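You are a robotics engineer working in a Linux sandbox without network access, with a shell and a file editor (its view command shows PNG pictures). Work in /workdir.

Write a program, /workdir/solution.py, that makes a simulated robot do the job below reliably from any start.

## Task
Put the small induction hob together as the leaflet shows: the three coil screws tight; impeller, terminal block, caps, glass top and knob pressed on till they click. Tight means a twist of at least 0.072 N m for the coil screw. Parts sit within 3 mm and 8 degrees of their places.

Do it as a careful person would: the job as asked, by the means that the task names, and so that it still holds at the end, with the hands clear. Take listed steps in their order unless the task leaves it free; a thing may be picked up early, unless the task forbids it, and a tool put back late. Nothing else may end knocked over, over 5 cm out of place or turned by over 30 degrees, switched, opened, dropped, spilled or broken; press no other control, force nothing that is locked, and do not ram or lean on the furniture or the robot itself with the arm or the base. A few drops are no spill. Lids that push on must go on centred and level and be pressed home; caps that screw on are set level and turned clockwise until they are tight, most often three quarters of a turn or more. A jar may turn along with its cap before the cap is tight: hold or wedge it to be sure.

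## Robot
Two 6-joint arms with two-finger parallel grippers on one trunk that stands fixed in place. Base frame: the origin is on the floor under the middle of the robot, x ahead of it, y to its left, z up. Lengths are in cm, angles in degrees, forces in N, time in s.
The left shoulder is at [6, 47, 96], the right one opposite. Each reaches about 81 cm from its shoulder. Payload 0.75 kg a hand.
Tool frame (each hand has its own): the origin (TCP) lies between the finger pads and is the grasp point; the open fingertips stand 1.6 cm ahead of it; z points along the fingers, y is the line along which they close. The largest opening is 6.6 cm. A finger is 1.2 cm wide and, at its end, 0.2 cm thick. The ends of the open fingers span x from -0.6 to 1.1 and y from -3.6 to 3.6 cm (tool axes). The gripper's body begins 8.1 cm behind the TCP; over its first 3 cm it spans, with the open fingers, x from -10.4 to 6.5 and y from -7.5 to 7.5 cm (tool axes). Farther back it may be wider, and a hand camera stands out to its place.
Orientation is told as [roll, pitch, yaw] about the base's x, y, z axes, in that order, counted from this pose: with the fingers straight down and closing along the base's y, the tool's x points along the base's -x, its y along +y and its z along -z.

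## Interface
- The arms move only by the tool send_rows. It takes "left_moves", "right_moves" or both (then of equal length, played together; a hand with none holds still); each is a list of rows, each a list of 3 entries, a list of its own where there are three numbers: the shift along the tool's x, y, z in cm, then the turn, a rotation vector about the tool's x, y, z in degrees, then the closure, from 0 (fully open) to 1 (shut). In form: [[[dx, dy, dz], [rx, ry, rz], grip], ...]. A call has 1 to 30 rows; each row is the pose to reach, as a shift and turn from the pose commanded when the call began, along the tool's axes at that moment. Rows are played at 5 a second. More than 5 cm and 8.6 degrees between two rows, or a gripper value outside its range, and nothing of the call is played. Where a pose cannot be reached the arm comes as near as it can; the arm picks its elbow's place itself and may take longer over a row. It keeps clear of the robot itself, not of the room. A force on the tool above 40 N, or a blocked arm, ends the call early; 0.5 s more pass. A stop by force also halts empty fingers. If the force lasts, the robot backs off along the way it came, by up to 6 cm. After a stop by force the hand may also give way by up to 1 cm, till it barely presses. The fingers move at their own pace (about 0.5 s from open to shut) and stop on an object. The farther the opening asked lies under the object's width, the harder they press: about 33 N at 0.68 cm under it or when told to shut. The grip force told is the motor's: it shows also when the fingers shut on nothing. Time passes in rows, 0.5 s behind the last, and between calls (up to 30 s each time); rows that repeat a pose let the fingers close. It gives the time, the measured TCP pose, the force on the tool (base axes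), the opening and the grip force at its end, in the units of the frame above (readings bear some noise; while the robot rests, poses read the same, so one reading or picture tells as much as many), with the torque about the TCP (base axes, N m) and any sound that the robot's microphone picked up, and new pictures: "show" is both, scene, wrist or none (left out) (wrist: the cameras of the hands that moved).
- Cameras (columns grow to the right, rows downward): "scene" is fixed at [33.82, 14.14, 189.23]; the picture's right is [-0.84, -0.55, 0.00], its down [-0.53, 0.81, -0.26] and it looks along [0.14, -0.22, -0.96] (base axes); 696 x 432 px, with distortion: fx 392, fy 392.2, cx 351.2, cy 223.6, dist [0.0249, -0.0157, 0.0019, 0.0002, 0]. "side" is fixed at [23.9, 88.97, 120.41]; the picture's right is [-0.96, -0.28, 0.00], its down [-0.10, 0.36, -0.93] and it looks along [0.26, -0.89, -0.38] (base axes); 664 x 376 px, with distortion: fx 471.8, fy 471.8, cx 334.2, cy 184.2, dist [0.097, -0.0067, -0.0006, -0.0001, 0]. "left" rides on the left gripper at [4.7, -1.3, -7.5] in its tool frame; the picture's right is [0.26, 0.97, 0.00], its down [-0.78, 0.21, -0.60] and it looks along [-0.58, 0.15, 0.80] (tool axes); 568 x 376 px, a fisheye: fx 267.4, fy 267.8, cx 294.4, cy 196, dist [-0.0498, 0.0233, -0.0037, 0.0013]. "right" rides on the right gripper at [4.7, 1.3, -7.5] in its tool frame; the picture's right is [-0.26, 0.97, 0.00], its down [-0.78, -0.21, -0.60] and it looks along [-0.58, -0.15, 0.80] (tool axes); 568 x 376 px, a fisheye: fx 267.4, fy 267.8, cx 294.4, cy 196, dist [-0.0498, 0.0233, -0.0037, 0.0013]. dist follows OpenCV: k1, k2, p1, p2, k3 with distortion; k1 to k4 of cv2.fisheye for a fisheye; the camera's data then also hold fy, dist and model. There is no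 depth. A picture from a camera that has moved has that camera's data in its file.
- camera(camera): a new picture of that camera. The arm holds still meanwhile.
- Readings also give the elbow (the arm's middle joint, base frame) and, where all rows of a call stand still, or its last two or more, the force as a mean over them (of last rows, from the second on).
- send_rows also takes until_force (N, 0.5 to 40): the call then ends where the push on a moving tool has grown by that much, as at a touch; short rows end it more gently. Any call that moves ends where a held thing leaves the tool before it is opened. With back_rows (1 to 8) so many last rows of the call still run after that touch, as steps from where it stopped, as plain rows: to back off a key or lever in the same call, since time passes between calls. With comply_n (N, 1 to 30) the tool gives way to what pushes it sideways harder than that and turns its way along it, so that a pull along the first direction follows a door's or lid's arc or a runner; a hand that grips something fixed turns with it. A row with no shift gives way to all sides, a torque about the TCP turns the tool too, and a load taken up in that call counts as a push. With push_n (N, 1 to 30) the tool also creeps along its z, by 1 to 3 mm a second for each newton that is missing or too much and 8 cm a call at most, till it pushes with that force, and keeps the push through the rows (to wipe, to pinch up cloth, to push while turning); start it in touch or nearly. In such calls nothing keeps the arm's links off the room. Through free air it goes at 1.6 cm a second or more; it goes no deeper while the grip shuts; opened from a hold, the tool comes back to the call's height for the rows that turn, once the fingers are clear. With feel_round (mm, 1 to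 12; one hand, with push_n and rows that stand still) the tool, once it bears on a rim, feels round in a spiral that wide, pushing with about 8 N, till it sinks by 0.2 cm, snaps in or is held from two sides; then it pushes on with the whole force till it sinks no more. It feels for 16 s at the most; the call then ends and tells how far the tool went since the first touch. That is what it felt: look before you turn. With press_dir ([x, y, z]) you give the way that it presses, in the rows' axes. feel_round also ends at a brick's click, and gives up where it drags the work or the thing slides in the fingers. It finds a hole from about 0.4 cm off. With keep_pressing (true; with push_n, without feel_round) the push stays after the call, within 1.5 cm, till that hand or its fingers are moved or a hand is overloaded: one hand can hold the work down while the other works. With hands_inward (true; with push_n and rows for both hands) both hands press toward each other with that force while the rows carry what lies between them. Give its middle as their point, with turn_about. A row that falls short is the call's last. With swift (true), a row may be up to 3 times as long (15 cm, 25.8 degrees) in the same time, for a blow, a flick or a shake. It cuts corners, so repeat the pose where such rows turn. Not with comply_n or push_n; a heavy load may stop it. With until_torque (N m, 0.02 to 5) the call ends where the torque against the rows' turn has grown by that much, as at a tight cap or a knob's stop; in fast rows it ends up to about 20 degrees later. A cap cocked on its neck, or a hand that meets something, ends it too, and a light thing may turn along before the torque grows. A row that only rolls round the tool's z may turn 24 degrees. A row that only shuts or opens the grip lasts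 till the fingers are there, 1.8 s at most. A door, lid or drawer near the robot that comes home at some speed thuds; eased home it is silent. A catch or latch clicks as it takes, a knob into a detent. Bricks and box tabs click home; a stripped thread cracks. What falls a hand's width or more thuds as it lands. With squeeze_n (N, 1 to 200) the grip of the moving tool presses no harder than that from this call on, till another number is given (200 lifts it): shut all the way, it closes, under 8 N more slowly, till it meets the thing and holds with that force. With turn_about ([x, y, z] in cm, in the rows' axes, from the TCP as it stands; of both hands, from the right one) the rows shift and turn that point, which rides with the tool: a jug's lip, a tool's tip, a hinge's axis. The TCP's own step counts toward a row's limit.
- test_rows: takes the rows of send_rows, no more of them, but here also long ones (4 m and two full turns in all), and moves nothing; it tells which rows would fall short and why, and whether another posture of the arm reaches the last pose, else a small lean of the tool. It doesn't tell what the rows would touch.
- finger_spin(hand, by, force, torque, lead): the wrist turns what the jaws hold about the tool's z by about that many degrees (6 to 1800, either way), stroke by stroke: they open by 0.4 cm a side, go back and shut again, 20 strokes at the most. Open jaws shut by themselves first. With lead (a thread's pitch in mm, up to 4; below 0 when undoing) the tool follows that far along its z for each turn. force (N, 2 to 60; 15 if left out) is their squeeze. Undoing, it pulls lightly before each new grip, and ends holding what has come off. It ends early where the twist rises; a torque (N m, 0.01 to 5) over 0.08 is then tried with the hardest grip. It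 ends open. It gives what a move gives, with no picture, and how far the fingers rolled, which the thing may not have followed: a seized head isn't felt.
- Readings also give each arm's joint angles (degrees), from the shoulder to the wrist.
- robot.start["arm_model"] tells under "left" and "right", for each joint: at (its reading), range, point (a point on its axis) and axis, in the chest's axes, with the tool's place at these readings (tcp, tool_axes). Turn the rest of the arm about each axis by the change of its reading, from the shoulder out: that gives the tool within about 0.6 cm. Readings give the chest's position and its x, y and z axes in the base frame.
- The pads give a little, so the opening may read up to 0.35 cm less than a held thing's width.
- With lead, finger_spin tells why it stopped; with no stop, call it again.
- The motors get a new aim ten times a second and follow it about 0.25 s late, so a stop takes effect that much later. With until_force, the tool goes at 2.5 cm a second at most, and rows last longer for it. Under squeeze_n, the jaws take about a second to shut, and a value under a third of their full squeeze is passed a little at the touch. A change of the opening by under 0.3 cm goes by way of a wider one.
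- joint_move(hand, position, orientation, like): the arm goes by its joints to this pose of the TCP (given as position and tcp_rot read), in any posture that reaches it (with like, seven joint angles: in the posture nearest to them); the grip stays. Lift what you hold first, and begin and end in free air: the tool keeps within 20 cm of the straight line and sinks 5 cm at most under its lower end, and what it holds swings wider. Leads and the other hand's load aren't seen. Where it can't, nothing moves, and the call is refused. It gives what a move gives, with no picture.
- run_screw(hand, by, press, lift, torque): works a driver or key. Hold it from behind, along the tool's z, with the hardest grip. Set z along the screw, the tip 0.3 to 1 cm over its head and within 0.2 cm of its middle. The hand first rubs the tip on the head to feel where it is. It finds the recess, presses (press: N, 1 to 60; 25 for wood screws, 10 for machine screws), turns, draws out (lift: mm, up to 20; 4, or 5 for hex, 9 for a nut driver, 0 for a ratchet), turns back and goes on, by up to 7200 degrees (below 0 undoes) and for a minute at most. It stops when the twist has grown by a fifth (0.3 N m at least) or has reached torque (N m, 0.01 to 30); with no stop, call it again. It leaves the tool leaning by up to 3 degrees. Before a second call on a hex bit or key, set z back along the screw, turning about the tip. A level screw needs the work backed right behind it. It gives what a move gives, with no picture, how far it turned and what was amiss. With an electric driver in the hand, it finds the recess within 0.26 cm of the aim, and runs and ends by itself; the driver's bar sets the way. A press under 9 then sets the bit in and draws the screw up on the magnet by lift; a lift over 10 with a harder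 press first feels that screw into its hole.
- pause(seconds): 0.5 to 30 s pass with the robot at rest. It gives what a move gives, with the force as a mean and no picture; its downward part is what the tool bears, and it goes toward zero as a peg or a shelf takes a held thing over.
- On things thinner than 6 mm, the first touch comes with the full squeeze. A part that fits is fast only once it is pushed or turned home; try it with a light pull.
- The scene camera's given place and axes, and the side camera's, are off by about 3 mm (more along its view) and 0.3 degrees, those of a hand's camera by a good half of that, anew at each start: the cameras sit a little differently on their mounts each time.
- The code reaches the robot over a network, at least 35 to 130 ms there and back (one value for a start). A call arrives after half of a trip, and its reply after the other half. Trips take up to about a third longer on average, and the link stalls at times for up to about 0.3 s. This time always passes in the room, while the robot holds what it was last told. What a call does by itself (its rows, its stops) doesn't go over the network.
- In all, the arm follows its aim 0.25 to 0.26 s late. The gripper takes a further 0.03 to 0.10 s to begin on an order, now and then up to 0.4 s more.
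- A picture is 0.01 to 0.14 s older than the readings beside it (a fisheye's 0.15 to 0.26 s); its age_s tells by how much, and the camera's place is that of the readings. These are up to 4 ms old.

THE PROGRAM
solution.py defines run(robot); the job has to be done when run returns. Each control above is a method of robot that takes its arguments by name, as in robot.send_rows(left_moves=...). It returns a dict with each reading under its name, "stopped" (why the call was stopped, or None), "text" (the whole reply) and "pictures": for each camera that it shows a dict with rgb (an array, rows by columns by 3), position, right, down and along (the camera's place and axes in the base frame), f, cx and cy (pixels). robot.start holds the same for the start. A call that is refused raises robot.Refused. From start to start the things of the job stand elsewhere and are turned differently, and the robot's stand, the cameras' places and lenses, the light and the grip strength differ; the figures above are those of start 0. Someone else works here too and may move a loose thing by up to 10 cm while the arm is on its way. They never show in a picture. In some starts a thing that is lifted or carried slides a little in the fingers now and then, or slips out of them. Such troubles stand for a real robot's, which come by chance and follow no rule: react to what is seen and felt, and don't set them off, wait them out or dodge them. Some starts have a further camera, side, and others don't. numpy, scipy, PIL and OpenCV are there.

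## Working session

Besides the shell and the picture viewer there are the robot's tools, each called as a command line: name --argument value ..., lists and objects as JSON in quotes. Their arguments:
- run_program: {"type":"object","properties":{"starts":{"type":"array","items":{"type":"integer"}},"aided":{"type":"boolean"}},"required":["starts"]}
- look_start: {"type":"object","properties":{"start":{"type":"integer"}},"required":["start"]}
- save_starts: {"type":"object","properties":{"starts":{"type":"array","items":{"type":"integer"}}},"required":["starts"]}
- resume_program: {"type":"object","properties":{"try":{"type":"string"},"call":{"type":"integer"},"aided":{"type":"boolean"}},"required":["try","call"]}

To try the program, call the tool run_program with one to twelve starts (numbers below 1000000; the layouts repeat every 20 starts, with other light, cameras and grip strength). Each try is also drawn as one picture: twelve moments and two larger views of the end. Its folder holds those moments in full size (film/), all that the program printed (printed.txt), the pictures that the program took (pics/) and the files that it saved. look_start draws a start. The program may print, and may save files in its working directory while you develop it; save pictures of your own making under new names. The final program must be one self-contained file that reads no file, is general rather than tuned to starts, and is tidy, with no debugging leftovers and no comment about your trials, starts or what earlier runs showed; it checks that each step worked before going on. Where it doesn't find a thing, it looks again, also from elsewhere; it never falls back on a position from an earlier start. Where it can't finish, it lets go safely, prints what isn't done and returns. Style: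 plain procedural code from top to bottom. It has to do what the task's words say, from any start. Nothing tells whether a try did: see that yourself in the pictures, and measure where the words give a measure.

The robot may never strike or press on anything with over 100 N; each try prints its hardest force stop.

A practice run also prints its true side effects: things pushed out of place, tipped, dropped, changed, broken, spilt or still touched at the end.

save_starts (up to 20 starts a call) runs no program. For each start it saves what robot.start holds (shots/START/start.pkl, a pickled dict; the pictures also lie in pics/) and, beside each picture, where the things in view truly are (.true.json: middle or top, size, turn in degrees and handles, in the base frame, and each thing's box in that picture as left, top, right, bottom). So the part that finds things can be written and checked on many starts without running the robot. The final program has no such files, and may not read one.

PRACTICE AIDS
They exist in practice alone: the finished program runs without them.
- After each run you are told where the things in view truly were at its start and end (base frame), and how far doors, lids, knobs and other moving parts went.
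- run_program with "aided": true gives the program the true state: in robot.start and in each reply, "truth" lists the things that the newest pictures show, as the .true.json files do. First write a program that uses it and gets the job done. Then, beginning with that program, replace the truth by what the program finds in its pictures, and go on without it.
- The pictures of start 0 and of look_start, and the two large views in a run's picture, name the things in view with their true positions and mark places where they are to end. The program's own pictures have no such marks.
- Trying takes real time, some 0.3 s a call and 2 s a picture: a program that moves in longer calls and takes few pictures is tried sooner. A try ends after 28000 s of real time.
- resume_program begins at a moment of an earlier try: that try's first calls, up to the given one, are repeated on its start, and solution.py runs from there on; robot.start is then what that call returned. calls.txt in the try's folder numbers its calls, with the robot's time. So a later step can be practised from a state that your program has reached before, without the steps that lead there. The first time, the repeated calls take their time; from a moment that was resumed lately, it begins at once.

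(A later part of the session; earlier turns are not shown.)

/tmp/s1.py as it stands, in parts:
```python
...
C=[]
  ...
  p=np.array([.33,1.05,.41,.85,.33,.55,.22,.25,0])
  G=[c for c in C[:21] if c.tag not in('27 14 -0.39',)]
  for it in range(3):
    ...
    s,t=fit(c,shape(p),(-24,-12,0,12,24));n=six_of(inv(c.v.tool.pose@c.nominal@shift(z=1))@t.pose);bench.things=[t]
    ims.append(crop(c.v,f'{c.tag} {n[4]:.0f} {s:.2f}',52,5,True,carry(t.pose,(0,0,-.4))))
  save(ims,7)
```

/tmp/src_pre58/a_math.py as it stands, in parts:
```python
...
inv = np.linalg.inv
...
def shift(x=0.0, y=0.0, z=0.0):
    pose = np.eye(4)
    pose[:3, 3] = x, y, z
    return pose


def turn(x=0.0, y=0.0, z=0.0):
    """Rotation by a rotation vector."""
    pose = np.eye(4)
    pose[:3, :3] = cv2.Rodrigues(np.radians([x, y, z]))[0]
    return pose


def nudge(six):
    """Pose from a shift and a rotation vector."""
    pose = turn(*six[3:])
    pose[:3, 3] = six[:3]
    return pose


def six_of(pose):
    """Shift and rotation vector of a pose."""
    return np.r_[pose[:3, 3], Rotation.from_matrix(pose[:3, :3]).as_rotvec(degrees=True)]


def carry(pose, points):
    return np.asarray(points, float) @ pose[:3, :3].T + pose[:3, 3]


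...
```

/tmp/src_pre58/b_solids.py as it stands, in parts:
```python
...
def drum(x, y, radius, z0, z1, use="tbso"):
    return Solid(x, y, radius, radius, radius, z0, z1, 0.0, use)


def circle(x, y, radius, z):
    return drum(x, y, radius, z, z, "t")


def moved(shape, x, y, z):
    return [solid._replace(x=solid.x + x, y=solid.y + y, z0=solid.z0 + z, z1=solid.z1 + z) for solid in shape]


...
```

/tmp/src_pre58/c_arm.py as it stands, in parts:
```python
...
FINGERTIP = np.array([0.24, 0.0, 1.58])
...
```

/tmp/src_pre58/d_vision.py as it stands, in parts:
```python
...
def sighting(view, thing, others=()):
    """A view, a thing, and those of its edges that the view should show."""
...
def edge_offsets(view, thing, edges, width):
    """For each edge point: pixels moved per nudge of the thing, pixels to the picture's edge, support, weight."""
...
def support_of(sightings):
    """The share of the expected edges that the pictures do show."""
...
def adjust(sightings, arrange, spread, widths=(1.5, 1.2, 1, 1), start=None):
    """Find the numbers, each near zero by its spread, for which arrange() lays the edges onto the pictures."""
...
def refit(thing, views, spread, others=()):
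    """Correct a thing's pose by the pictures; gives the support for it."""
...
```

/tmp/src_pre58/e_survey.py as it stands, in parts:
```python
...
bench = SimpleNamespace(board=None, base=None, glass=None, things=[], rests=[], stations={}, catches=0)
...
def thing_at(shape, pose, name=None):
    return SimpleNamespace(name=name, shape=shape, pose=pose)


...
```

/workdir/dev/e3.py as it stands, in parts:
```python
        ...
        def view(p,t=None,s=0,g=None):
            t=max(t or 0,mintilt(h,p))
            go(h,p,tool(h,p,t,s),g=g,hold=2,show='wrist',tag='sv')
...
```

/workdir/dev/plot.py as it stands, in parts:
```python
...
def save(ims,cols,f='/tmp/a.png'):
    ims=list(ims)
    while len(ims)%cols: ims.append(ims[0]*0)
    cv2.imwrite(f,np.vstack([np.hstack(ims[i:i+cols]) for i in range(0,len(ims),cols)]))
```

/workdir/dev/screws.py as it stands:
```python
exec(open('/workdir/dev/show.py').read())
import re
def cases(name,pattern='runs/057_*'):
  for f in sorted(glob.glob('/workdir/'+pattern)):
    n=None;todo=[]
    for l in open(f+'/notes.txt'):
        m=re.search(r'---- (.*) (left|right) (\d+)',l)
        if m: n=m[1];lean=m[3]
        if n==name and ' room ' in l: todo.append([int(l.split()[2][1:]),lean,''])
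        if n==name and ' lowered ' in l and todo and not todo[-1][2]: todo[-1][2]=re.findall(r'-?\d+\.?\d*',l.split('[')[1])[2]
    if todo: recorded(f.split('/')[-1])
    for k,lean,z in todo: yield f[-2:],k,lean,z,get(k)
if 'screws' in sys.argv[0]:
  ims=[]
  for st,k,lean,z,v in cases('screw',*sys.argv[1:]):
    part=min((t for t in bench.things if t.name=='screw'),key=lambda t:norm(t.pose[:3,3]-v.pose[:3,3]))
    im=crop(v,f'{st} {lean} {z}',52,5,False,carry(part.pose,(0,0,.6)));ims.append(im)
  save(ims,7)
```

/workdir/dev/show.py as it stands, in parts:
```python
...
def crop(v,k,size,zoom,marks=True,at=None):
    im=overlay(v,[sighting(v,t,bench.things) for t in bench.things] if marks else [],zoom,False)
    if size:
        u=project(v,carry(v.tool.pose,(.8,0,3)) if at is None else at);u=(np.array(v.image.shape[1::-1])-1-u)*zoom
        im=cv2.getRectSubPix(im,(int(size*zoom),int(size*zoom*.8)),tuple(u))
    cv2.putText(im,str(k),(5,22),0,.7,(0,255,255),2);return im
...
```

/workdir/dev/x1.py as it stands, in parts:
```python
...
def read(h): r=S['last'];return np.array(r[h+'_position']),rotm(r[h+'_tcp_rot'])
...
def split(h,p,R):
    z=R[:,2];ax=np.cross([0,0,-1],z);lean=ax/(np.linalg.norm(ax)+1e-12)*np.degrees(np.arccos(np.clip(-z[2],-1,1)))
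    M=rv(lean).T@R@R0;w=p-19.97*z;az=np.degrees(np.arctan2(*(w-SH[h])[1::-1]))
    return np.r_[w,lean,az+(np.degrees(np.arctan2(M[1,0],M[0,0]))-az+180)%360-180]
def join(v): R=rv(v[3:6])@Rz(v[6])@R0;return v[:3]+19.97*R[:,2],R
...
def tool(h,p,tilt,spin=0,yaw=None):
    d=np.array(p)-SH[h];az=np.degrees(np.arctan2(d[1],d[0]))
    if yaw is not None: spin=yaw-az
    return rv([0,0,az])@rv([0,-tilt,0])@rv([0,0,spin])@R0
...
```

```bash
cd /workdir && for s in 27 28 29 31 32 35 36; do echo == $s; awk '/---- coil/{f=1} /STATE t15/{f=0} f' runs/057_start$s/notes.txt | grep -E "lowered|seated|sits|in hand" | cut -d' ' -f3- | sed 's/ far.*//' ; done; grep -h "find s[pc][r][ie][nw]g\? " runs/057_*/notes.txt | cut -d' ' -f5- | cut -d']' -f1 | paste - - | head -40
```

```text
== 27
v120 in hand 0.74 [-0.06 -0.03 0.09 -0.4 -0.44 -0.12]
v121 in hand 0.75 [-0. -0.01 0.01 0.19 0. 0.06]
v121 lowered 3.52 [ 0.13 -0.07 0.04] [-2.7 -3.6 6.8]
v121 seated [ 0.11 -0.06 -0.08]
v122 sits 0.86 [-0.08 -0.05 0.08 -0.14 -0.42 0.31]
== 28
v123 in hand 0.76 [ 0.02 -0.02 -0. -0.62 -0.1 0.47]
v124 in hand 0.76 [-0.01 -0.01 0.03 0.14 -0. 0.05]
v124 lowered 3.7 [ 0.1 -0.12 0.2 ] [-5.8 -6.8 6.3]
v124 seated [ 0.06 -0.19 0.02]
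v125 sits 0.88 [-0.09 -0.03 0.09 0.11 -0.42 0.62]
== 29
v93 in hand 0.78 [-0.09 -0.03 0.12 -0.68 -0.74 -0.08]
v94 in hand 0.77 [ 0. -0.01 -0. 0.05 0.01 0.03]
v94 lowered 2.21 [ 0.18 -0.09 0.03] [-2. -3.6 6.2]
v94 seated [ 0.17 -0.15 0. ]
v95 sits 0.92 [-0.1 -0.08 0.08 0.04 -0.32 0.58]
== 31
v106 in hand 0.76 [-0.02 -0.03 -0.03 -0.38 -0.74 0.26]
v107 in hand 0.76 [ 0.01 -0. -0.02 -0.02 -0.03 0.01]
v107 lowered 4.45 [0.13 0.01 0.35] [-0.1 -0.2 8.8]
v107 seated [0.12 0.11 0.3 ]
v108 sits 0.9 [ 0.22 -0.11 0.26 -2.24 0.88 1.34]
v110 in hand 0.74 [-0.1 -0. 0.06 1.36 0.16 -1.54]
v111 in hand 0.76 [-0.01 -0. 0.01 0.06 -0.02 0.02]
v111 lowered 4.56 [0.1 0.02 0.39] [-3. -2.8 5. ]
v111 seated [0.11 0.15 0.28]
v112 sits 0.89 [ 0.31 -0.13 0.27 -2.23 1.07 1.61]
v114 in hand 0.77 [-0.06 -0.01 0.09 1.91 -0.42 -1.75]
v115 in hand 0.76 [ 0.01 0. -0.02 -0. 0.02 0.02]
v115 lowered 4.26 [0.17 0.01 0.46] [-5.8 -4.3 4. ]
v115 lowered 5.66 [ 0.18 -0.15 0.25] [-1.7 -2.7 9.2]
v115 seated [ 0.2 -0.18 0.25]
v116 sits 0.88 [-0.02 -0.19 0.22 -0.31 -2.48 -0.89]
== 32
v119 in hand 0.75 [-0.02 -0.01 -0.02 -0.41 -0.36 -0.14]
v120 in hand 0.76 [ 0. 0. -0.01 -0.02 -0.03 -0.02]
v120 lowered 4.96 [ 0.11 -0.01 0.32] [2.8 2.1 9.3]
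v120 seated [0.08 0.03 0.21]
v121 sits 0.86 [ 0.15 -0.16 0.28 -2.25 0.95 1.38]
v123 in hand 0.76 [-0.01 0. 0.05 1.85 -0.36 -1.17]
v124 in hand 0.77 [ 0.01 0. -0.02 0.05 -0.02 0. ]
v124 lowered 3.38 [ 0.03 -0.14 0.05] [-14.6 -12.9 8.3]
v124 seated [ 0.05 -0.15 0.02]
v125 sits 0.86 [-0.07 -0.05 0.07 -0.27 -0.33 0.42]
== 35
v91 in hand 0.77 [-0.02 -0.04 0.05 -0.34 -0.27 -0.12]
v92 in hand 0.77 [-0.01 -0.01 0.01 0.09 -0.03 0.02]
v92 lowered 2.29 [ 0.14 -0. -0.04] [-0.1 -1.2 8.2]
v92 seated [ 0.12 -0.01 -0.06]
v93 sits 0.87 [-0.05 -0.07 0.1 -0.03 -0.17 0.31]
== 36
v107 in hand 0.73 [-0.02 -0.05 0.01 -0.08 -0.58 0.24]
v108 in hand 0.72 [-0. -0.01 0.01 0.16 0.01 0.06]
v108 lowered 3.54 [ 0.02 -0.05 -0.05] [-5.9 -7. 11.7]
v108 seated [-0. -0.06 -0.03]
v109 sits 0.84 [-0.03 0.08 0.09 -0.29 0.05 0.18]
spring [0.71 0.68 0.38	screw [0.73 0.66 0.64 0.31
spring [0.72 0.69 0.42	screw [0.7 0.61 0.61 0.52
spring [0.71 0.63 0.41	screw [0.74 0.67 0.66 0.5 
spring [0.72 0.69 0.44	screw [0.69 0.66 0.61 0.5 
spring [0.72 0.72 0.42	screw [0.71 0.63 0.6 0.49
spring [0.7 0.66 0.43	screw [0.71 0.65 0.58 0.48
spring [0.62 0.59 0.44	screw [0.65 0.6 0.54 0.35
spring [0.61 0.61 0.4 	screw [0.61 0.57 0.54 0.51
spring [0.6 0.6 0.41	screw [0.66 0.64 0.58 0.51
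spring [0.57 0.54 0.41	screw [0.76 0.7 0.65 0.12
spring [0.51 0.41 0.4 	screw [0.69 0.58 0.44 0.39
spring [0.56 0.48 0.45	screw [0.76 0.71 0.52 0.24
screw [0.43 0.08	screw [0.34 0.33
screw [0.51 0.25	screw [0.47 0.35
screw [0.45 0.37	spring [0.68 0.63 0.44
screw [0.68 0.64 0.64 0.45	spring [0.67 0.64 0.41
screw [0.69 0.65 0.62 0.45	spring [0.66 0.63 0.43
screw [0.79 0.7 0.64 0.47	spring [0.69 0.62 0.43
screw [0.81 0.73 0.66 0.49	spring [0.66 0.65 0.43
screw [0.77 0.68 0.65 0.5 	spring [0.68 0.63 0.44
screw [0.74 0.68 0.61 0.5 	spring [0.69 0.56 0.43
screw [0.74 0.74 0.7 0.41	spring [0.62 0.57 0.45
screw [0.78 0.69 0.62 0.49	spring [0.69 0.65 0.38
screw [0.63 0.61 0.61 0.41	spring [0.67 0.64 0.38
screw [0.68 0.59 0.58 0.48	screw [0.63 0.58 0.58 0.52
screw [0.66 0.58 0.47	screw [0.62 0.57 0.45
spring [0.64 0.63 0.39	screw [0.71 0.71 0.71 0.45
spring [0.67 0.63 0.44	screw [0.78 0.67 0.65 0.53
spring [0.67 0.63 0.44	screw [0.79 0.7 0.57 0.47
spring [0.68 0.67 0.44	screw [0.77 0.68 0.66 0.53
spring [0.68 0.68 0.44	screw [0.77 0.66 0.61 0.5 
spring [0.69 0.67 0.38	screw [0.69 0.68 0.64 0.46
spring [0.64 0.6 0.34	screw [0.63 0.61 0.53 0.42
spring [0.66 0.64 0.52	screw [0.69 0.63 0.56 0.09
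screw [0.74 0.64 0.46	screw [0.69 0.59 0.47
screw [0.7 0.44	
```

```bash
cd /workdir && cat > dev/stats.py <<'E'
import re,glob,sys,numpy as np,collections
np.set_printoptions(suppress=True,linewidth=220,precision=2)
D=collections.defaultdict(lambda:collections.defaultdict(list))
for f in sorted(sum((glob.glob(f'/workdir/runs/{r}_*/notes.txt') for r in sys.argv[1].split(',')),[])):
    n=None
    for l in open(f):
        m=re.search(r'---- (.*) (left|right) (\d+)',l)
        if m: n=m[1]
        for k in ('lowered','seated','sits','at grasp'):
            if f' {k} ' in l and n: D[n][k].append([float(x) for x in l.split('[')[1].split(']')[0].split()])
        if 'STATE' in l: n=None
for n,d in D.items():
    print('==',n)
    for k in sys.argv[2:]:
        a=np.array(d[k])
        if len(a): print('  ',k,len(a),'med',np.median(a,0),'min',a.min(0),'max',a.max(0))
E
python dev/stats.py 057 lowered seated sits
```

```text
== terminal block
   lowered 8 med [0.04 0.02 0.06] min [-0.03  0.   -0.01] max [0.07 0.03 0.08]
   seated 8 med [0.04 0.02 0.06] min [-0.03  0.   -0.01] max [0.07 0.03 0.08]
== fan frame
   lowered 8 med [0.05 0.04 0.09] min [ 0.02 -0.03 -0.11] max [0.08 0.08 0.15]
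   seated 8 med [0.05 0.06 0.04] min [-0.    0.02 -0.09] max [0.08 0.08 0.12]
   sits 8 med [-0.03  0.04 -0.01  0.69 -0.8   0.2 ] min [-0.04 -0.   -0.06  0.25 -1.12 -0.38] max [ 0.05  0.08  0.05  1.44 -0.65  0.37]
== air baffle
   lowered 10 med [0.11 0.04 0.08] min [ 0.02 -0.08 -0.01] max [0.2  0.1  1.24]
   seated 8 med [ 0.14  0.03 -0.01] min [ 0.09 -0.05 -0.08] max [0.17 0.07 0.09]
   sits 8 med [ 0.01  0.02 -0.01 -0.2  -0.1  -0.08] min [-0.01  0.   -0.03 -0.3  -0.85 -0.29] max [ 0.05  0.03 -0.    0.26  0.54  0.15]
== impeller
   lowered 8 med [0.04 0.03 0.01] min [ 0.02 -0.01 -0.14] max [0.13 0.1  0.12]
   seated 8 med [0.04 0.03 0.01] min [ 0.02 -0.01 -0.14] max [0.13 0.1  0.12]
== power module
   lowered 8 med [0.07 0.02 0.03] min [ 0.02 -0.04 -0.05] max [0.1  0.04 0.06]
   seated 8 med [ 0.07  0.01 -0.01] min [-0.05 -0.06 -0.09] max [0.11 0.04 0.05]
   sits 8 med [0.02 0.07 0.01 0.92 0.45 0.04] min [-0.02  0.02 -0.01  0.7   0.25 -0.09] max [0.04 0.09 0.03 1.18 0.58 0.49]
== key strip
   lowered 7 med [ 0.08 -0.03  0.07] min [ 0.05 -0.04  0.01] max [ 0.09 -0.01  0.11]
   seated 7 med [ 0.07 -0.03  0.06] min [ 0.06 -0.03 -0.01] max [ 0.09 -0.01  0.09]
   sits 7 med [ 0.05 -0.04  0.07 -0.07 -0.2   0.07] min [ 0.03 -0.06  0.06 -0.15 -0.45  0.04] max [ 0.05 -0.03  0.09 -0.03 -0.09  0.14]
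== cap
   lowered 28 med [ 0.02 -0.01  0.13] min [-0.04 -0.12  0.05] max [0.09 0.06 0.31]
   seated 28 med [-0.01  0.03  0.03] min [-0.09 -0.05 -0.06] max [0.06 0.13 0.17]
== spring
   lowered 15 med [0.1  0.04 0.  ] min [ 0.03  0.   -0.12] max [0.14 0.11 0.06]
   seated 15 med [ 0.14  0.06 -0.01] min [ 0.06  0.03 -0.14] max [0.21 0.12 0.05]
   sits 15 med [ 0.01 -0.04  0.03  0.06 -0.31  0.  ] min [-0.19 -0.08 -0.11 -0.51 -1.02 -0.  ] max [ 0.05  0.08  0.07  1.2   0.82 -0.  ]
== coil
   lowered 11 med [ 0.13 -0.05  0.2 ] min [ 0.02 -0.15 -0.05] max [0.18 0.02 0.46]
   seated 10 med [ 0.11 -0.06  0.02] min [-0.   -0.19 -0.08] max [0.2  0.15 0.3 ]
   sits 10 med [-0.04 -0.08  0.1  -0.28 -0.24  0.5 ] min [-0.1  -0.19  0.07 -2.25 -2.48 -0.89] max [0.31 0.08 0.28 0.11 1.07 1.61]
== screw
   lowered 23 med [ 0.05  0.02 -0.06] min [-0.08 -0.02 -0.42] max [0.12 0.1  0.45]
   seated 21 med [ 0.06  0.05 -0.18] min [-0.13 -0.06 -0.42] max [0.15 0.11 0.08]
   sits 21 med [-0.01  0.    0.   -0.06 -0.12  0.  ] min [-0.04 -0.05 -0.07 -0.47 -0.41 -0.  ] max [ 0.06  0.04  0.47 21.06 37.79  0.2 ]
== sensor holder
   lowered 6 med [0.07 0.03 0.01] min [ 0.03 -0.   -0.04] max [0.13 0.13 0.26]
   seated 4 med [0.06 0.03 0.04] min [-0.01 -0.03 -0.04] max [0.1  0.05 0.26]
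   sits 4 med [-0.03  0.03  0.04 -0.98 -0.91  0.  ] min [-0.05  0.01  0.03 -1.27 -0.97  0.  ] max [-0.01  0.03  0.08 -0.77 -0.71  0.  ]
== heat sensor
   lowered 3 med [0.09 0.05 0.16] min [-0.05 -0.03  0.  ] max [0.11 0.06 0.28]
   seated 3 med [-0.06 -0.05  0.13] min [-0.09 -0.07 -0.04] max [-0.01  0.01  0.2 ]
   sits 3 med [-0.03  0.01  0.03 -0.45 -0.67  0.  ] min [-0.03 -0.03 -0.01 -0.5  -0.74  0.  ] max [ 0.05  0.04  0.12 -0.3   0.02  0.  ]
== knob
   lowered 3 med [ 0.06  0.   -0.01] min [ 0.06 -0.01 -0.07] max [0.1  0.02 0.03]
   seated 3 med [ 0.06  0.   -0.01] min [ 0.06 -0.01 -0.07] max [0.1  0.02 0.03]
```

```bash
cd /workdir && grep -l "held thing left" runs/*/notes.txt runs/*/printed.txt 2>/dev/null; for f in runs/0[45]*/notes.txt; do n=$(grep -c " closed " $f); [ $n -gt 0 ] && echo -n "$(basename $(dirname $f)):$n "; done; echo; grep -h -B6 "SETBACK.*held thing left" runs/*/notes.txt | cut -c1-200 | grep -E "SETBACK|----"; python dev/sum.py '048:*' | cut -c1-220 | head -50
```

```text
runs/048_start22/notes.txt
runs/048_start23/notes.txt
runs/049_start15/notes.txt
runs/057_start32/notes.txt
runs/019_start18/printed.txt
runs/032_start18/printed.txt
runs/039_start6/printed.txt
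runs/048_start22/printed.txt
runs/048_start23/printed.txt
runs/049_start15/printed.txt
runs/057_start32/printed.txt
040_start13:3 040_start14:3 040_start7:3 043_start13:11 043_start15:8 043_start16:1 043_start19:16 048_start15:16 048_start19:16 048_start20:17 048_start21:13 048_start22:16 048_start23:16 048_start24:16 048_start25:17 049_start15:2 051_start15:2 052_start15:2 053_start15:2 056_start15:1 057_start26:5 057_start27:17 057_start28:17 057_start29:19 057_start31:18 057_start32:21 057_start35:19 057_start36:22 
1569 c975 v142 SETBACK stopped in row 5 (left hand): the held thing left the tool; the commanded pose is now the measured one
1472 c926 v126 SETBACK stopped in row 1 (left hand): the held thing left the tool; the commanded pose is now the measured one
1373 c896 v5 SETBACK stopped in row 6 (left hand): the held thing left the tool; the commanded pose is now the measured one
1442 c941 v7 SETBACK stopped in row 7 (left hand): the held thing left the tool; the commanded pose is now the measured one
1578 c1029 v13 SETBACK stopped in row 7 (left hand): the held thing left the tool; the commanded pose is now the measured one
1116 c714 v104 ---- coil right 35 5.29
1133 c725 v105 SETBACK stopped in row 7 (right hand): the held thing left the tool; the commanded pose is now the measured one 
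== start15 [t18 c822]

== start16 

== start19 [t15 c735]
899 v83 [t11 c556] cap left 0 0.09 r.26,.07 SETBACK the cap is not where it was
1183 v114 [t15 c735] screw right 14 1.03 r.69,.04 g.02,.07,-.01 h.56 h.55 L.01,.00,-.02 F10 r.19,.11 SETBACK the screw does not sit right
1288 v130 [t15 c735] screw right 14 0.99 r.77,.02 g.15,.01,-.03 h.56 h.56 L.11,.13,.50 F7 L.12,.10,.48 F7 L.13,.01,.49 F7 L.01,.13,.45 F10 h.60 h.65 L.13,.13,.44 F7 L-.01,.17,.45 F6 L.12,.16,.45 F6 L.03,.16,.46 F2 h.65 h
1533 v151 [t15 c735] screw right 14 0.99 r.70,.04 g-.06,-.01,-.05 h.53 h.54 L.08,.13,.51 F5 L-.09,.18,.49 F9 L.11,.08,.48 F6 L.06,.09,.46 F6 h.55 h.65 L.09,.10,1.10 F8 L.09,.12,1.09 F6 L.17,.15,1.07 F4 L.14,.08,1.11 F9 h
1706 v169 [t15 c735] screw right 14 0.98 r.39,.39 SETBACK the screw is not where it was
== start20 [t18 c1140]
258 v33 [t2 c70] termi block right 8 1.07 r.32,.37 SETBACK the terminal block is not where it was
734 v76 [t7 c380] key strip left 14 1.1 r.87,.06 SETBACK the fingers landed on the key strip
1074 v109 [t11 c644] cap left 0 0.04 r.92,.02 g.06,-.05,.01 h.74!-.05,-.63,-.34 h.77 R-.10 L.06,-.09,.34 F7 L.04,-.13,.34 F7 L-.00,-.05,.33 F8 L-.02,-.05,.34 F6 h.79 h.80 R-.07 L.08,-.12,.37 F6 L.07,-.08,.36 F6 L.05,-.08
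== start21 [t14 c711]
 C.26,.49,.30 SETBACK the glass top is not where it was
515 v56 [t4 c274] air baffl right 14 1.28 r.85,.01 g-.03,.02,-.01 h.54 h.67 L.16,.21,1.46 F6 L.09,.04,1.46 F7 L.13,.16,1.45 F7 L.09,.05,.29 F6 r.92,.03
1156 v108 [t14 c711] coil right 35 4.59 r.78,.03 g-.06,-.02,-.12 h.77 h.77 L.06,.02,.23 F6 r.79,.29 SETBACK the coil does not sit right SETBACK the coil is nowhere to be seen SETBACK the coil is nowhere to be seen SETBAC
== start22 [t18 c853]

== start23 [t18 c873]

== start24 [t18 c848]

== start25 [t18 c1131]
460 v49 [t5 c274] impel right 0 0.07 r.15,.37 SETBACK the impeller is not where it was
958 v96 [t11 c599] cap left 0 0.04 r.95,.01 g.07,-.10,-.04 h.78!-.02,-.49,.31 h.81 R-.08 L.04,-.04,.26 F7 L.07,-.04,.25 F7 L.04,-.05,.27 F6 L.06,-.06,.27 F9 h.81 h.88 R-.07 L.09,-.09,.27 F8 L.09,-.09,.28 F6 L.04,-.08,.28
1247 v117 [t11 c599] cap left 0 0.04 r.93,.03 g.04,-.06,.13 h.84!-.04,-.41,-.00 h.89 L.05,-.09,.16 F7 P8 r.84,.07
== _start6 [t2 c106]
 C.24,-.23,.22 SETBACK the glass top is not where it was SETBACK no hold on the base SETBACK no hold on the base SETBACK no hold on the base SETBACK no hold on the base
```

```bash
cd /workdir && grep -h -B3 "held thing left" runs/019_start18/printed.txt runs/032_start18/printed.txt | cut -c1-160 | head; cat > /tmp/s2.py <<'E'
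exec(open('/tmp/s1.py').read().split("if __name__=='__main__':\n  p=")[0])
pickle.dump([(c.tag) for c in C],open('/tmp/tags.pkl','wb'))
ims=[]
for c in C[:21]:
    bench.things=[]
    ims.append(crop(c.v,c.tag,52,5,False,carry(c.v.tool.pose@c.nominal,(0,0,.6))))
save(ims,7);print(len(C))
E
python /tmp/s2.py
```

```text
state survey call 31 t 55.4
[np.float64(0.77), np.float64(0.64), np.float64(0.71), np.float64(0.71), np.float64(0.72), np.float64(0.75), np.float64(0.62), np.float64(0.83), np.float64(0.88
state glass call 42 t 102.1
  [44] stopped in row 8 (left hand): the held thing left the tool; the commanded pose is now the measured one
SETBACK stopped in row 8 (left hand): the held thing left the tool; the commanded pose is now the measured one ^^^^^^^^^^^^
--
    ~~~~~~^^^^^^^^^^^^^^^^^^^^^^^^^^^^^^^^^^^^^^^^^^^^^^^^^^
  File "solution.py", line 466, in follow
    raise Setback(reply["stopped"] or "out of reach")
<run_path>.Setback: stopped in row 8 (left hand): the held thing left the tool; the commanded pose is now the measured one
46
```

View /tmp/a.png

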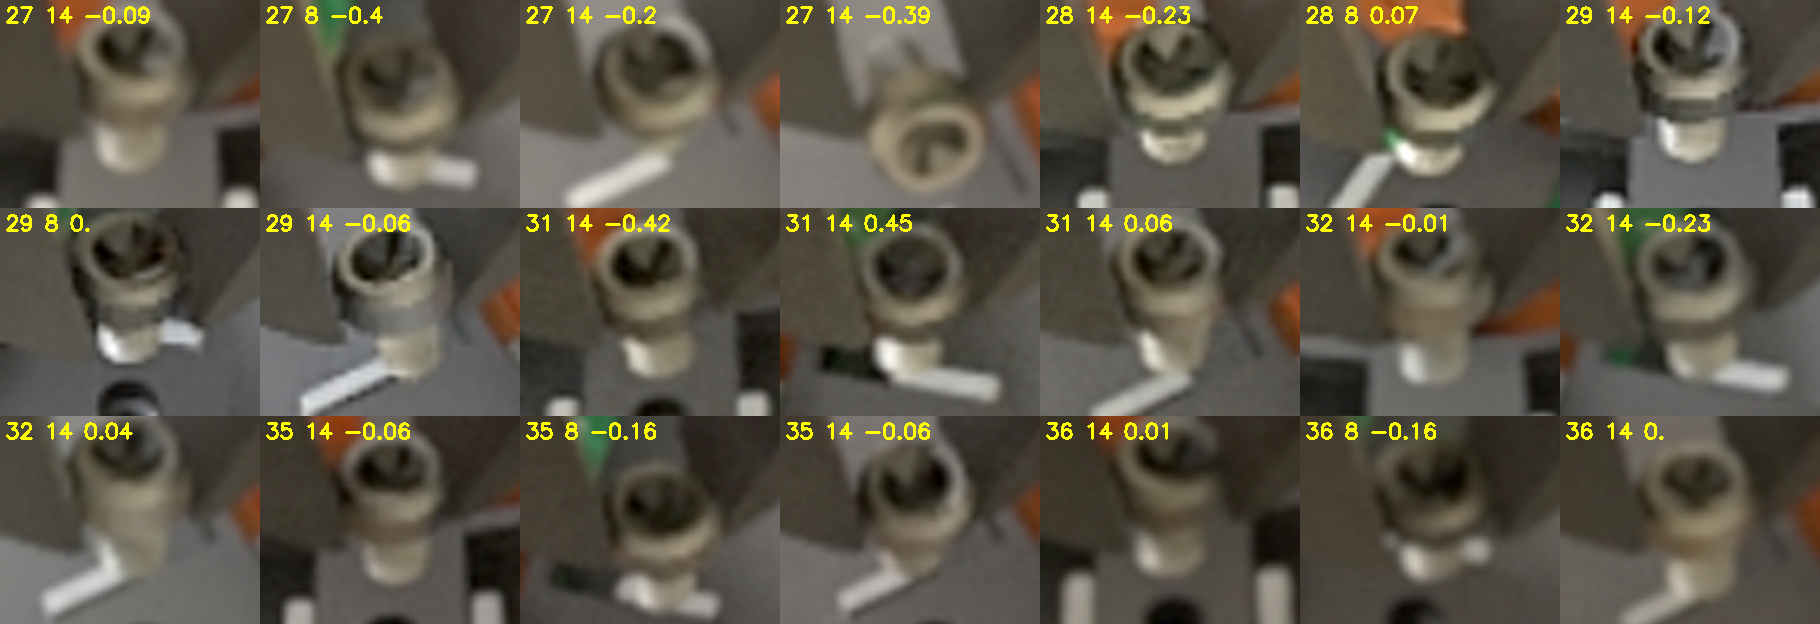

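```bash
cd /workdir && cat > /tmp/s3.py <<'E'
exec(open('/tmp/s1.py').read().split("if __name__=='__main__':\n  p=")[0])
def shape(p): return [drum(0,0,p[0],p[1],p[2],'bso'),drum(0,0,p[3],p[2],1.17,'to'),circle(0,0,p[4],1.17),drum(0,0,p[5],0,p[1],'bso')]
def ev(ss,k=.3):
    f=0
    for s in ss:
        if len(s[2]): _,_,su,w=edge_offsets(*s,1.2);f+=(su-k)@w
    return f
def fit(c,sh,angles=(0,),v=None,sp=4):
    v=v or c.v;out=[]
    for a in angles:
        t=thing_at(moved(sh,0,0,-1),v.tool.pose@c.nominal@shift(z=1)@turn(y=a))
        s=refit(t,[v],(.12,.03,.08,.5,sp,.001));out.append((ev([sighting(v,t)]),t,s))
    return max(out,key=lambda o:o[0])
p=np.array([.41,.7,.98,.33,.25,.25])
G=[c for c in C if c.tag not in('27 14 -0.39','27 14 -0.2')][:24]
for it in range(3):
    T=[fit(c,shape(p))[1] for c in G]
    for i in range(6):
        def sc(q): return np.mean([support_of([sighting(c.v,thing_at(moved(shape(q),0,0,-1),t.pose))]) for c,t in zip(G,T)])
        p=max((p+d*np.eye(6)[i] for d in(-.06,-.03,-.015,0,.015,.03,.06)),key=sc)
    print(p,sc(p))
ims=[]
for c in C:
    o=[]
    for v in (c.v0,c.v):
        e,t,s=fit(c,shape(p),range(-30,31,10),v);n=six_of(inv(v.tool.pose@c.nominal@shift(z=1))@t.pose);o+=[n[[0,2,4]],round(e,1)]
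    print(c.tag,*o,round(s,2))
    bench.things=[t]
    if len(ims)<21: ims.append(crop(c.v,f'{c.tag} {n[4]:.0f} {s:.2f}',52,5,True,carry(t.pose,(0,0,-.4))))
save(ims,7)
E
python /tmp/s3.py
```

```text
[0.41 0.68 0.99 0.3  0.31 0.25] 0.6678020906430341
[0.41 0.68 0.99 0.3  0.29 0.25] 0.6730928161801861
[0.41 0.7  1.01 0.3  0.29 0.25] 0.6759050626320334
27 14 -0.09 [0.04 0.03 2.38] 12.9 [0.05 0.02 0.37] 14.2 0.69
27 8 -0.4 [-0.12 -0.01 -0.05] 13.1 [ -0.04  -0.01 -21.34] 11.2 0.61
27 14 -0.2 [ -0.02   0.02 -20.16] 13.4 [ -0.02   0.02 -19.48] 10.8 0.61
27 14 -0.39 [-0.08 -0.06 -8.55] 2.4 [ 0.08  0.05 30.13] 3.4 0.38
28 14 -0.23 [  0.05   0.05 -25.45] 16.4 [  0.05   0.05 -31.02] 15.1 0.8
28 8 0.07 [  0.     0.05 -28.75] 12.3 [ -0.01   0.04 -21.76] 14.6 0.69
29 14 -0.12 [ 0.09  0.06 -1.91] 14.6 [ 0.08  0.07 -5.13] 16.1 0.79
29 8 0. [0.13 0.06 0.03] 13.6 [0.18 0.03 6.85] 14.2 0.73
29 14 -0.06 [  0.02   0.04 -23.28] 15.7 [0.07 0.03 9.05] 15.7 0.76
31 14 -0.42 [0.04 0.02 3.62] 18.1 [0.05 0.02 1.86] 17.7 0.78
31 14 0.45 [ 0.02 -0.   -3.43] 17.9 [  0.09   0.06 -24.36] 16.7 0.83
31 14 0.06 [ 0.06  0.02 -0.07] 17.2 [ 0.06  0.02 -0.13] 15.5 0.76
32 14 -0.01 [0.09 0.02 8.79] 10.5 [ 0.12  0.01 10.93] 11.4 0.64
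32 14 -0.23 [ 0.01  0.01 -1.45] 19.1 [  0.12   0.07 -24.21] 18.3 0.76
32 14 0.04 [0.13 0.07 0.92] 11.5 [0.13 0.09 0.36] 10.9 0.59
35 14 -0.06 [0.03 0.03 1.16] 14.0 [0.05 0.03 1.22] 15.2 0.8
35 8 -0.16 [-0.22 -0.04  0.03] 15.6 [-0.22 -0.04  0.1 ] 14.7 0.73
35 14 -0.06 [  0.02   0.04 -29.87] 10.7 [ -0.     0.03 -18.8 ] 10.8 0.67
36 14 0.01 [0.13 0.05 1.57] 11.8 [0.18 0.02 6.85] 10.9 0.6
36 8 -0.16 [ 0.03  0.03 -1.4 ] 9.4 [ 0.03  0.01 -1.55] 10.9 0.6
36 14 0. [-0.06 -0.02  2.07] 13.9 [-0.05 -0.03  1.62] 13.0 0.67
15 14 -0.1 [0.04 0.02 0.03] 10.2 [ 0.04  0.   -0.24] 14.2 0.74
15 8 -0.04 [  0.18   0.09 -22.9 ] 9.4 [  0.18   0.1  -22.38] 7.8 0.56
15 14 -0.01 [  0.16   0.09 -16.91] 8.2 [  0.16   0.08 -16.74] 7.7 0.56
19 14 -0.02 [-0.04 -0.01  0.7 ] 16.2 [-0.05 -0.01  0.58] 17.4 0.83
19 14 0.5 [-0.    0.03  1.58] 12.2 [ 0.02  0.01 -0.21] 13.7 0.72
19 14 0.44 [ 0.03  0.02 -2.32] 16.2 [  0.12   0.08 -24.72] 14.3 0.73
19 14 0.44 [ 0.03  0.03 -2.88] 14.4 [ 0.03  0.02 -3.64] 14.1 0.71
19 14 0.6 [ 0.03  0.04 -9.07] 15.2 [ 0.14  0.04 -1.26] 13.7 0.7
19 14 0.51 [0.1  0.02 7.42] 17.5 [0.1  0.04 1.39] 17.2 0.82
19 14 1.1 [ 0.09  0.04 -1.4 ] 15.0 [0.08 0.04 7.92] 15.0 0.75
20 14 -0.01 [-0.    0.01  1.21] 15.9 [0.01 0.   1.16] 16.9 0.83
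20 8 -0.02 [  0.02   0.02 -22.05] 12.0 [  0.02   0.02 -21.87] 11.9 0.71
20 14 -0.06 [  0.06   0.04 -11.8 ] 10.7 [ 0.03  0.03 -8.72] 9.1 0.59
22 14 -0.04 [-0.12 -0.04  0.87] 19.2 [-0.12 -0.04  0.76] 18.4 0.83
22 8 0.05 [-0.03 -0.02  1.89] 9.6 [-0.02 -0.02  1.92] 11.0 0.63
22 14 0.04 [0.09 0.03 1.95] 15.9 [0.09 0.02 1.31] 14.1 0.71
23 14 -0.14 [0.09 0.03 0.47] 10.8 [ 0.08  0.03 -0.12] 12.3 0.67
23 14 -0.11 [0.1  0.04 2.  ] 15.7 [0.11 0.04 1.73] 14.8 0.73
23 14 -0.21 [ 0.08  0.05 -0.31] 10.1 [0.09 0.03 0.42] 10.8 0.63
24 14 0.08 [0.02 0.01 0.33] 16.9 [0.02 0.01 0.14] 16.9 0.81
24 8 0.1 [0.14 0.01 2.93] 10.0 [ 0.09  0.03 -3.32] 11.6 0.67
24 14 0.05 [ 0.    0.02 -0.58] 12.7 [ 0.02  0.   -1.58] 14.0 0.74
25 14 -0.08 [0.02 0.04 0.69] 13.5 [0.05 0.02 2.  ] 15.5 0.73
25 8 -0.08 [ 0.15  0.05 -1.64] 10.9 [ 0.14  0.06 -1.15] 10.4 0.6
25 14 0. [-0.02 -0.01  0.9 ] 12.6 [-0.02 -0.02  1.29] 13.9 0.69
```

View /tmp/a.png

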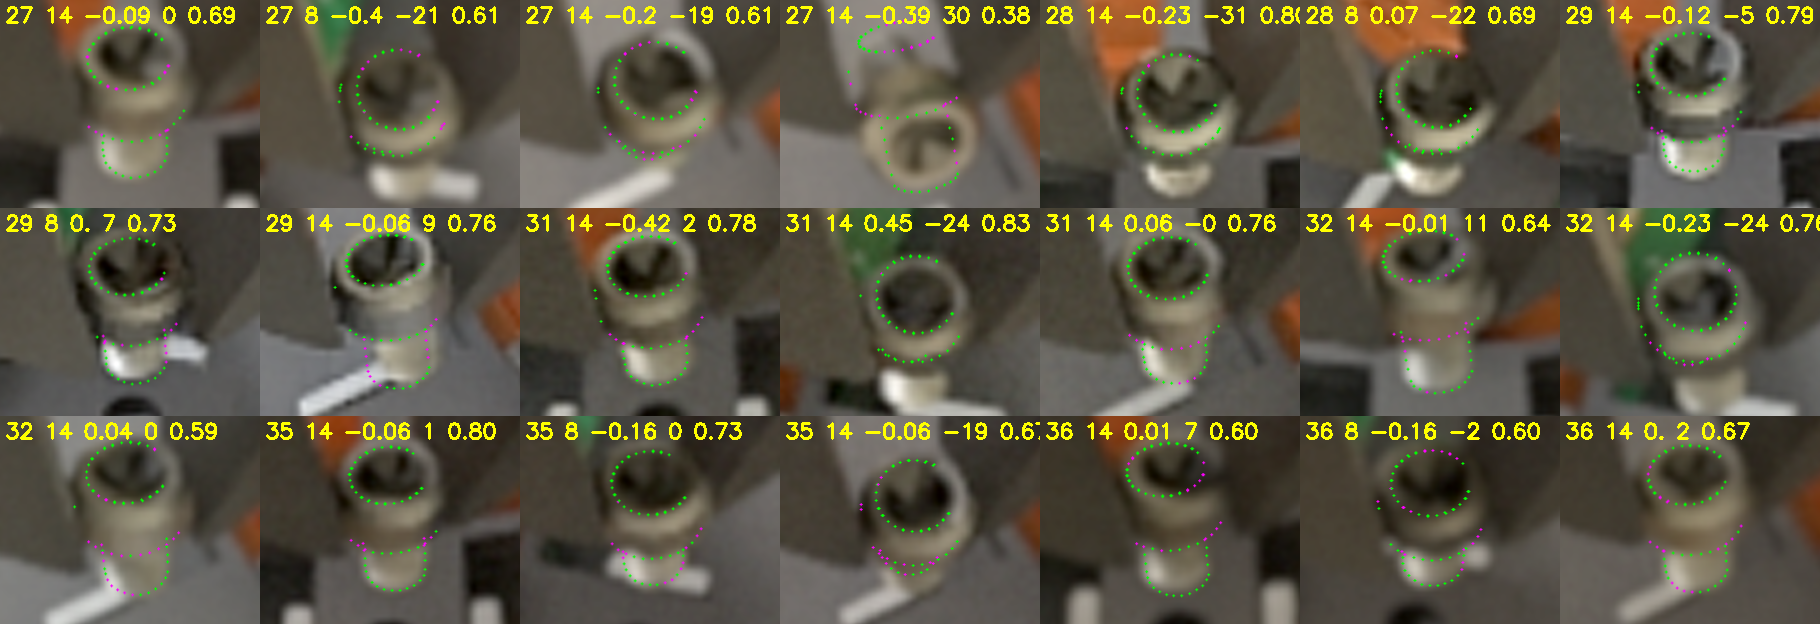

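```bash
cd /workdir && python - <<'E'
s=open('/tmp/s3.py').read()
s=s.replace("def shape(p): return [drum(0,0,p[0],p[1],p[2],'bso'),drum(0,0,p[3],p[2],1.17,'to'),circle(0,0,p[4],1.17),drum(0,0,p[5],0,p[1],'bso')]",
"def shape(p): return [drum(0,0,p[0],p[2],1.1,'b'),drum(0,0,p[3],p[1],p[2],'o'),circle(0,0,p[4],1.17),drum(0,0,p[5],0,p[1],'bso'),drum(0,0,p[5],0,p[1],'b')]").replace("p=np.array([.41,.7,.98,.33,.25,.25])","p=np.array([.41,.7,.93,.38,.29,.25])").replace("for i in range(6):","for i in (0,2,4,5):")
s=s.replace("    print(c.tag,*o,round(s,2))","    print(c.tag,o[0][2].round(),o[1],o[2],o[3],round(s,2),end=' | ')")
open('/tmp/s3.py','w').write(s)
E
python /tmp/s3.py
```

```text
[0.38 0.7  0.93 0.38 0.3  0.25] 0.6729384448250756
[0.36 0.7  0.95 0.38 0.3  0.25] 0.6694683520702904
[0.36 0.7  0.95 0.38 0.3  0.25] 0.6737632717941618
27 14 -0.09 4.0 10.7 [0.06 0.01 0.68] 12.0 0.69 | 27 8 -0.4 0.0 13.1 [-0.13 -0.02 -0.31] 11.1 0.65 | 27 14 -0.2 -21.0 9.1 [  0.06   0.05 -32.03] 6.9 0.59 | 27 14 -0.39 3.0 3.8 [-0.06 -0.01  8.75] 5.0 0.44 | 28 14 -0.23 -10.0 14.7 [-0.02  0.01 -9.69] 15.3 0.79 | 28 8 0.07 2.0 9.7 [-0.08 -0.03 -6.18] 10.4 0.65 | 29 14 -0.12 -4.0 13.2 [ 0.09  0.05 -1.09] 14.8 0.81 | 29 8 0. 0.0 12.9 [0.19 0.03 5.22] 11.6 0.7 | 29 14 -0.06 8.0 10.7 [0.08 0.04 8.63] 9.2 0.61 | 31 14 -0.42 3.0 15.1 [0.04 0.03 1.  ] 16.1 0.83 | 31 14 0.45 -3.0 15.5 [-0.01 -0.01 -0.27] 12.1 0.71 | 31 14 0.06 -0.0 15.8 [ 0.05  0.04 -3.75] 12.8 0.73 | 32 14 -0.01 4.0 9.5 [0.06 0.02 3.28] 10.9 0.67 | 32 14 -0.23 -1.0 15.8 [ 0.02  0.01 -1.39] 13.2 0.71 | 32 14 0.04 1.0 7.2 [0.16 0.05 4.77] 7.8 0.53 | 35 14 -0.06 1.0 11.7 [0.04 0.03 0.57] 12.5 0.75 | 35 8 -0.16 1.0 13.4 [-0.22 -0.05  0.85] 11.7 0.71 | 35 14 -0.06 -8.0 7.3 [ -0.03   0.01 -11.26] 7.3 0.54 | 36 14 0.01 1.0 11.5 [0.13 0.04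 0.77] 11.7 0.7 | 36 8 -0.16 -2.0 9.5 [ 0.02  0.01 -2.18] 10.3 0.64 | 36 14 0. 2.0 12.2 [-0.07 -0.02  1.33] 10.0 0.66 | 15 14 -0.1 0.0 10.7 [ 0.05  0.   -0.04] 11.9 0.73 | 15 8 -0.04 -1.0 8.0 [ 0.1   0.03 -2.84] 6.5 0.55 | 15 14 -0.01 0.0 8.5 [  0.14   0.09 -33.44] 6.7 0.63 | 19 14 -0.02 1.0 13.2 [-0.05 -0.    0.91] 14.9 0.81 | 19 14 0.5 1.0 10.7 [ 0.04 -0.01 -0.02] 11.7 0.69 | 19 14 0.44 -2.0 13.4 [ 0.04  0.01 -2.98] 12.3 0.71 | 19 14 0.44 -3.0 13.3 [ 0.04  0.01 -3.55] 13.9 0.77 | 19 14 0.6 -9.0 13.3 [ 0.03  0.03 -9.02] 12.9 0.75 | 19 14 0.51 3.0 14.3 [0.1  0.04 0.83] 14.8 0.79 | 19 14 1.1 -2.0 13.4 [0.07 0.03 7.92] 11.4 0.68 | 20 14 -0.01 1.0 14.0 [0.   0.01 0.68] 15.1 0.82 | 20 8 -0.02 -1.0 9.2 [  0.02   0.01 -21.52] 8.5 0.65 | 20 14 -0.06 -13.0 6.8 [  0.05   0.03 -11.81] 4.5 0.44 | 22 14 -0.04 1.0 15.3 [-0.12 -0.04  0.96] 16.0 0.83 | 22 8 0.05 3.0 8.6 [-0.   -0.03  6.95] 7.7 0.57 | 22 14 0.04 2.0 13.9 [0.09 0.02 1.42] 10.9 0.67 | 23 14 -0.14 0.0 10.9 [0.09 0.03 0.22] 11.5 0.69 | 23 14 -0.11 1.0 13.0 [0.1  0.04 1.52] 12.8 0.72 | 23 14 -0.21 -1.0 5.4 [  0.07   0.04 -23.06] 5.5 0.49 | 24 14 0.08 0.0 14.8 [0.02 0.02 0.11] 13.9 0.78 | 24 8 0.1 -2.0 10.0 [ 0.08  0.03 -3.88] 10.7 0.67 | 24 14 0.05 -2.0 8.5 [ 0.03 -0.01 -1.61] 9.9 0.65 | 25 14 -0.08 1.0 10.8 [0.05 0.01 1.64] 13.2 0.71 | 25 8 -0.08 -2.0 7.8 [ 0.14  0.04 -1.6 ] 6.7 0.5 | 25 14 0. 0.0 10.1 [-0.02 -0.02 -0.  ] 8.9 0.59 | 
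```

View /tmp/a.png

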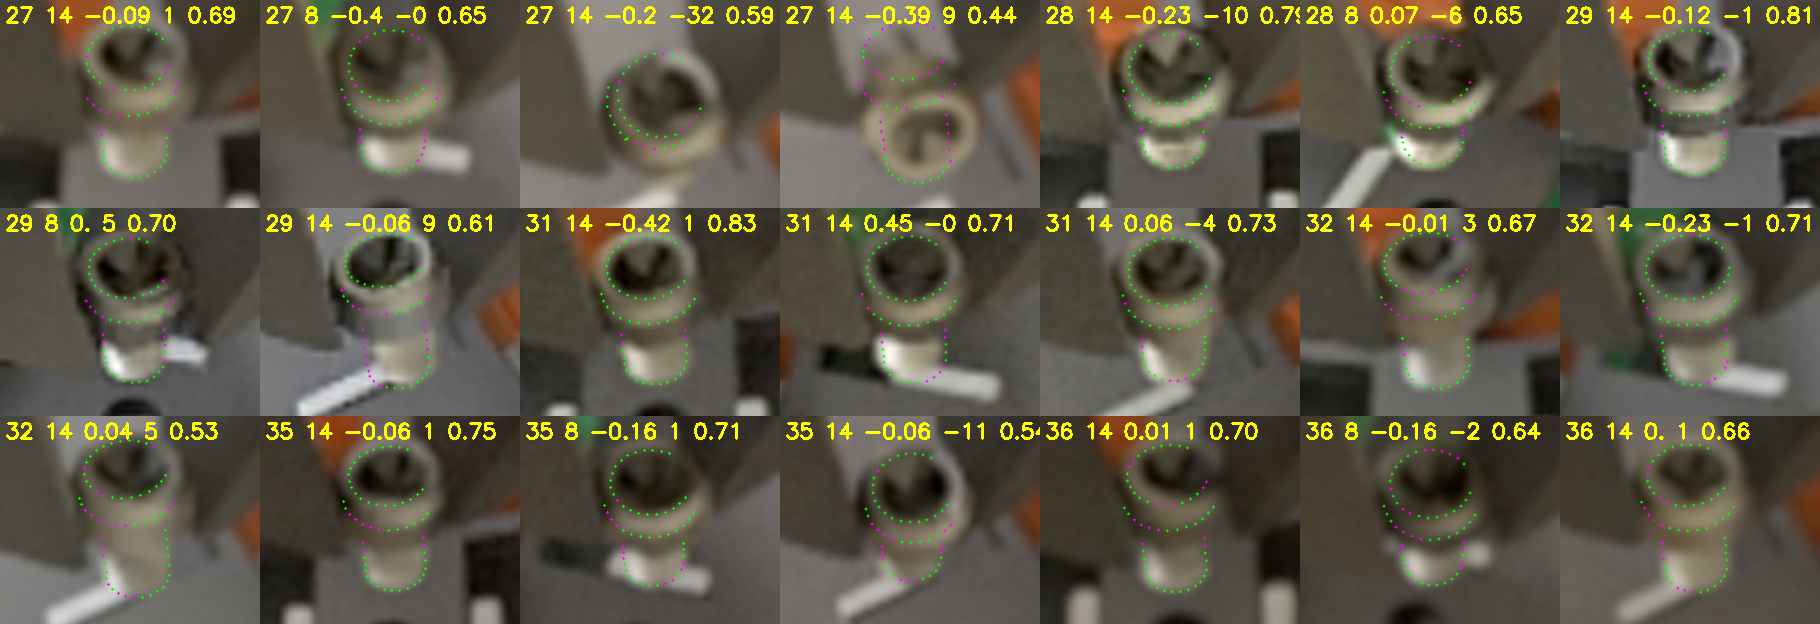

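```bash
cd /workdir && cat > /tmp/s4.py <<'E'
exec(open('/tmp/s1.py').read().split("if __name__=='__main__':\n  p=")[0])
def sup2(ss,k):
    f=e=0
    for s in ss:
        if len(s[2]): _,_,su,w=edge_offsets(*s,1.2);f+=su@w;e+=w.sum()
    return f/(e+k)
def see(view,held,sh,k,pen):
    part=thing_at(sh,None);pivot=shift(*FINGERTIP-(0,0,.4))
    def fit(spread,swing):
        def arrange(n): part.pose=view.tool.pose@pivot@nudge(n)@turn(y=swing)@inv(pivot)@held
        arrange(np.zeros(6));adjust([sighting(view,part)],arrange,spread)
        return sup2([sighting(view,part)],k)-pen*abs(swing),inv(view.tool.pose)@part.pose
    return max((fit((.12,.03,.08,.3,4,.01),s) for s in (0,-10,10,-20,20)),key=lambda f:f[0])
A=[drum(0,0,.3,.95,1.17,'to'),drum(0,0,.38,.7,.95,'to'),drum(0,0,.25,0,.7,'bso')]
B=[drum(0,0,.3,.95,1.17,'to'),drum(0,0,.39,.7,.95,'tso'),drum(0,0,.25,0,.7,'bso')]
for nm,sh,k,pen in (('A',A,1,.003),('A',A,15,.001),('B',B,1,.003),('B',B,15,.001)):
    print(nm,k,pen);out=[]
    for c in C:
        s0,h0=see(c.v0,c.nominal,sh,k,pen);s1,h1=see(c.v,h0,sh,k,pen)
        out.append([six_of(inv(c.nominal)@h)[4] for h in (h0,h1)]+[s0,s1])
    out=np.array(out);print(' '.join(f'{a:.0f}/{b:.0f}' for a,b in out[:,:2]),out[:,2:].mean(),np.sort(out[:,2:].ravel())[:5])
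E
python /tmp/s4.py
```

```text
A 1 0.003
2/2 1/-0 -19/-17 3/5 -9/-9 2/-20 -1/-1 0/2 4/6 3/2 -3/-25 0/0 8/9 -1/-1 1/1 1/1 1/1 -20/-19 1/2 -2/-3 2/2 0/0 -21/-23 0/-12 1/1 0/0 -1/-3 -2/-4 -5/-7 3/2 -1/3 1/1 -21/-22 -12/-13 1/1 2/3 2/2 0/1 1/2 -1/-0 1/1 -2/-4 -1/-1 1/2 -13/-14 -1/-1 0.6308241847492823 [0.4  0.42 0.47 0.48 0.5 ]
A 15 0.001
2/2 1/-0 -19/-17 3/5 -9/-9 -19/-21 -19/-18 -11/-11 -22/-41 3/2 -3/-25 0/0 8/9 -1/-1 -20/-19 1/1 1/1 -20/-19 1/2 -2/-3 2/2 0/0 -21/-23 -18/-16 1/1 0/0 -1/-3 -2/-4 -5/-7 3/2 -1/3 1/1 -21/-22 -12/-13 1/1 2/8 2/2 0/1 1/-18 -1/-21 1/-18 -2/-4 -1/-20 1/2 -13/-14 -1/-19 0.4189474636848108 [0.27 0.28 0.31 0.32 0.34]
B 1 0.003
3/2 1/0 -19/-18 3/5 -9/-20 2/-20 -1/-1 1/2 4/6 3/2 -3/-25 0/0 9/9 -1/-1 1/1 1/1 1/2 -20/-19 1/2 -2/-3 2/2 0/0 -12/-23 0/-11 1/2 0/0 -1/-3 -2/-4 -5/-7 3/2 -1/3 1/1 -21/-22 -12/-13 1/2 2/3 2/2 0/1 2/3 -10/-9 1/-18 -2/-4 0/-19 1/2 -2/-13 -0/0 0.6311260554727993 [0.38 0.41 0.48 0.49 0.5 ]
B 15 0.001
3/2 1/0 -19/-18 3/5 -9/-20 2/-20 -15/-16 -11/-23 4/-15 3/2 -3/-25 0/0 9/9 -1/-1 1/1 1/1 1/-10 -20/-19 1/2 -2/-3 2/2 0/0 -12/-23 -11/-12 1/2 0/0 -1/-3 -2/-4 -9/-8 3/2 -1/8 1/1 -21/-22 -12/-13 1/2 2/3 2/2 0/1 2/-17 -10/-21 1/-18 -2/-4 -19/-19 1/2 -10/-11 -0/0 0.4180975334581214 [0.25 0.28 0.33 0.34 0.34]
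```

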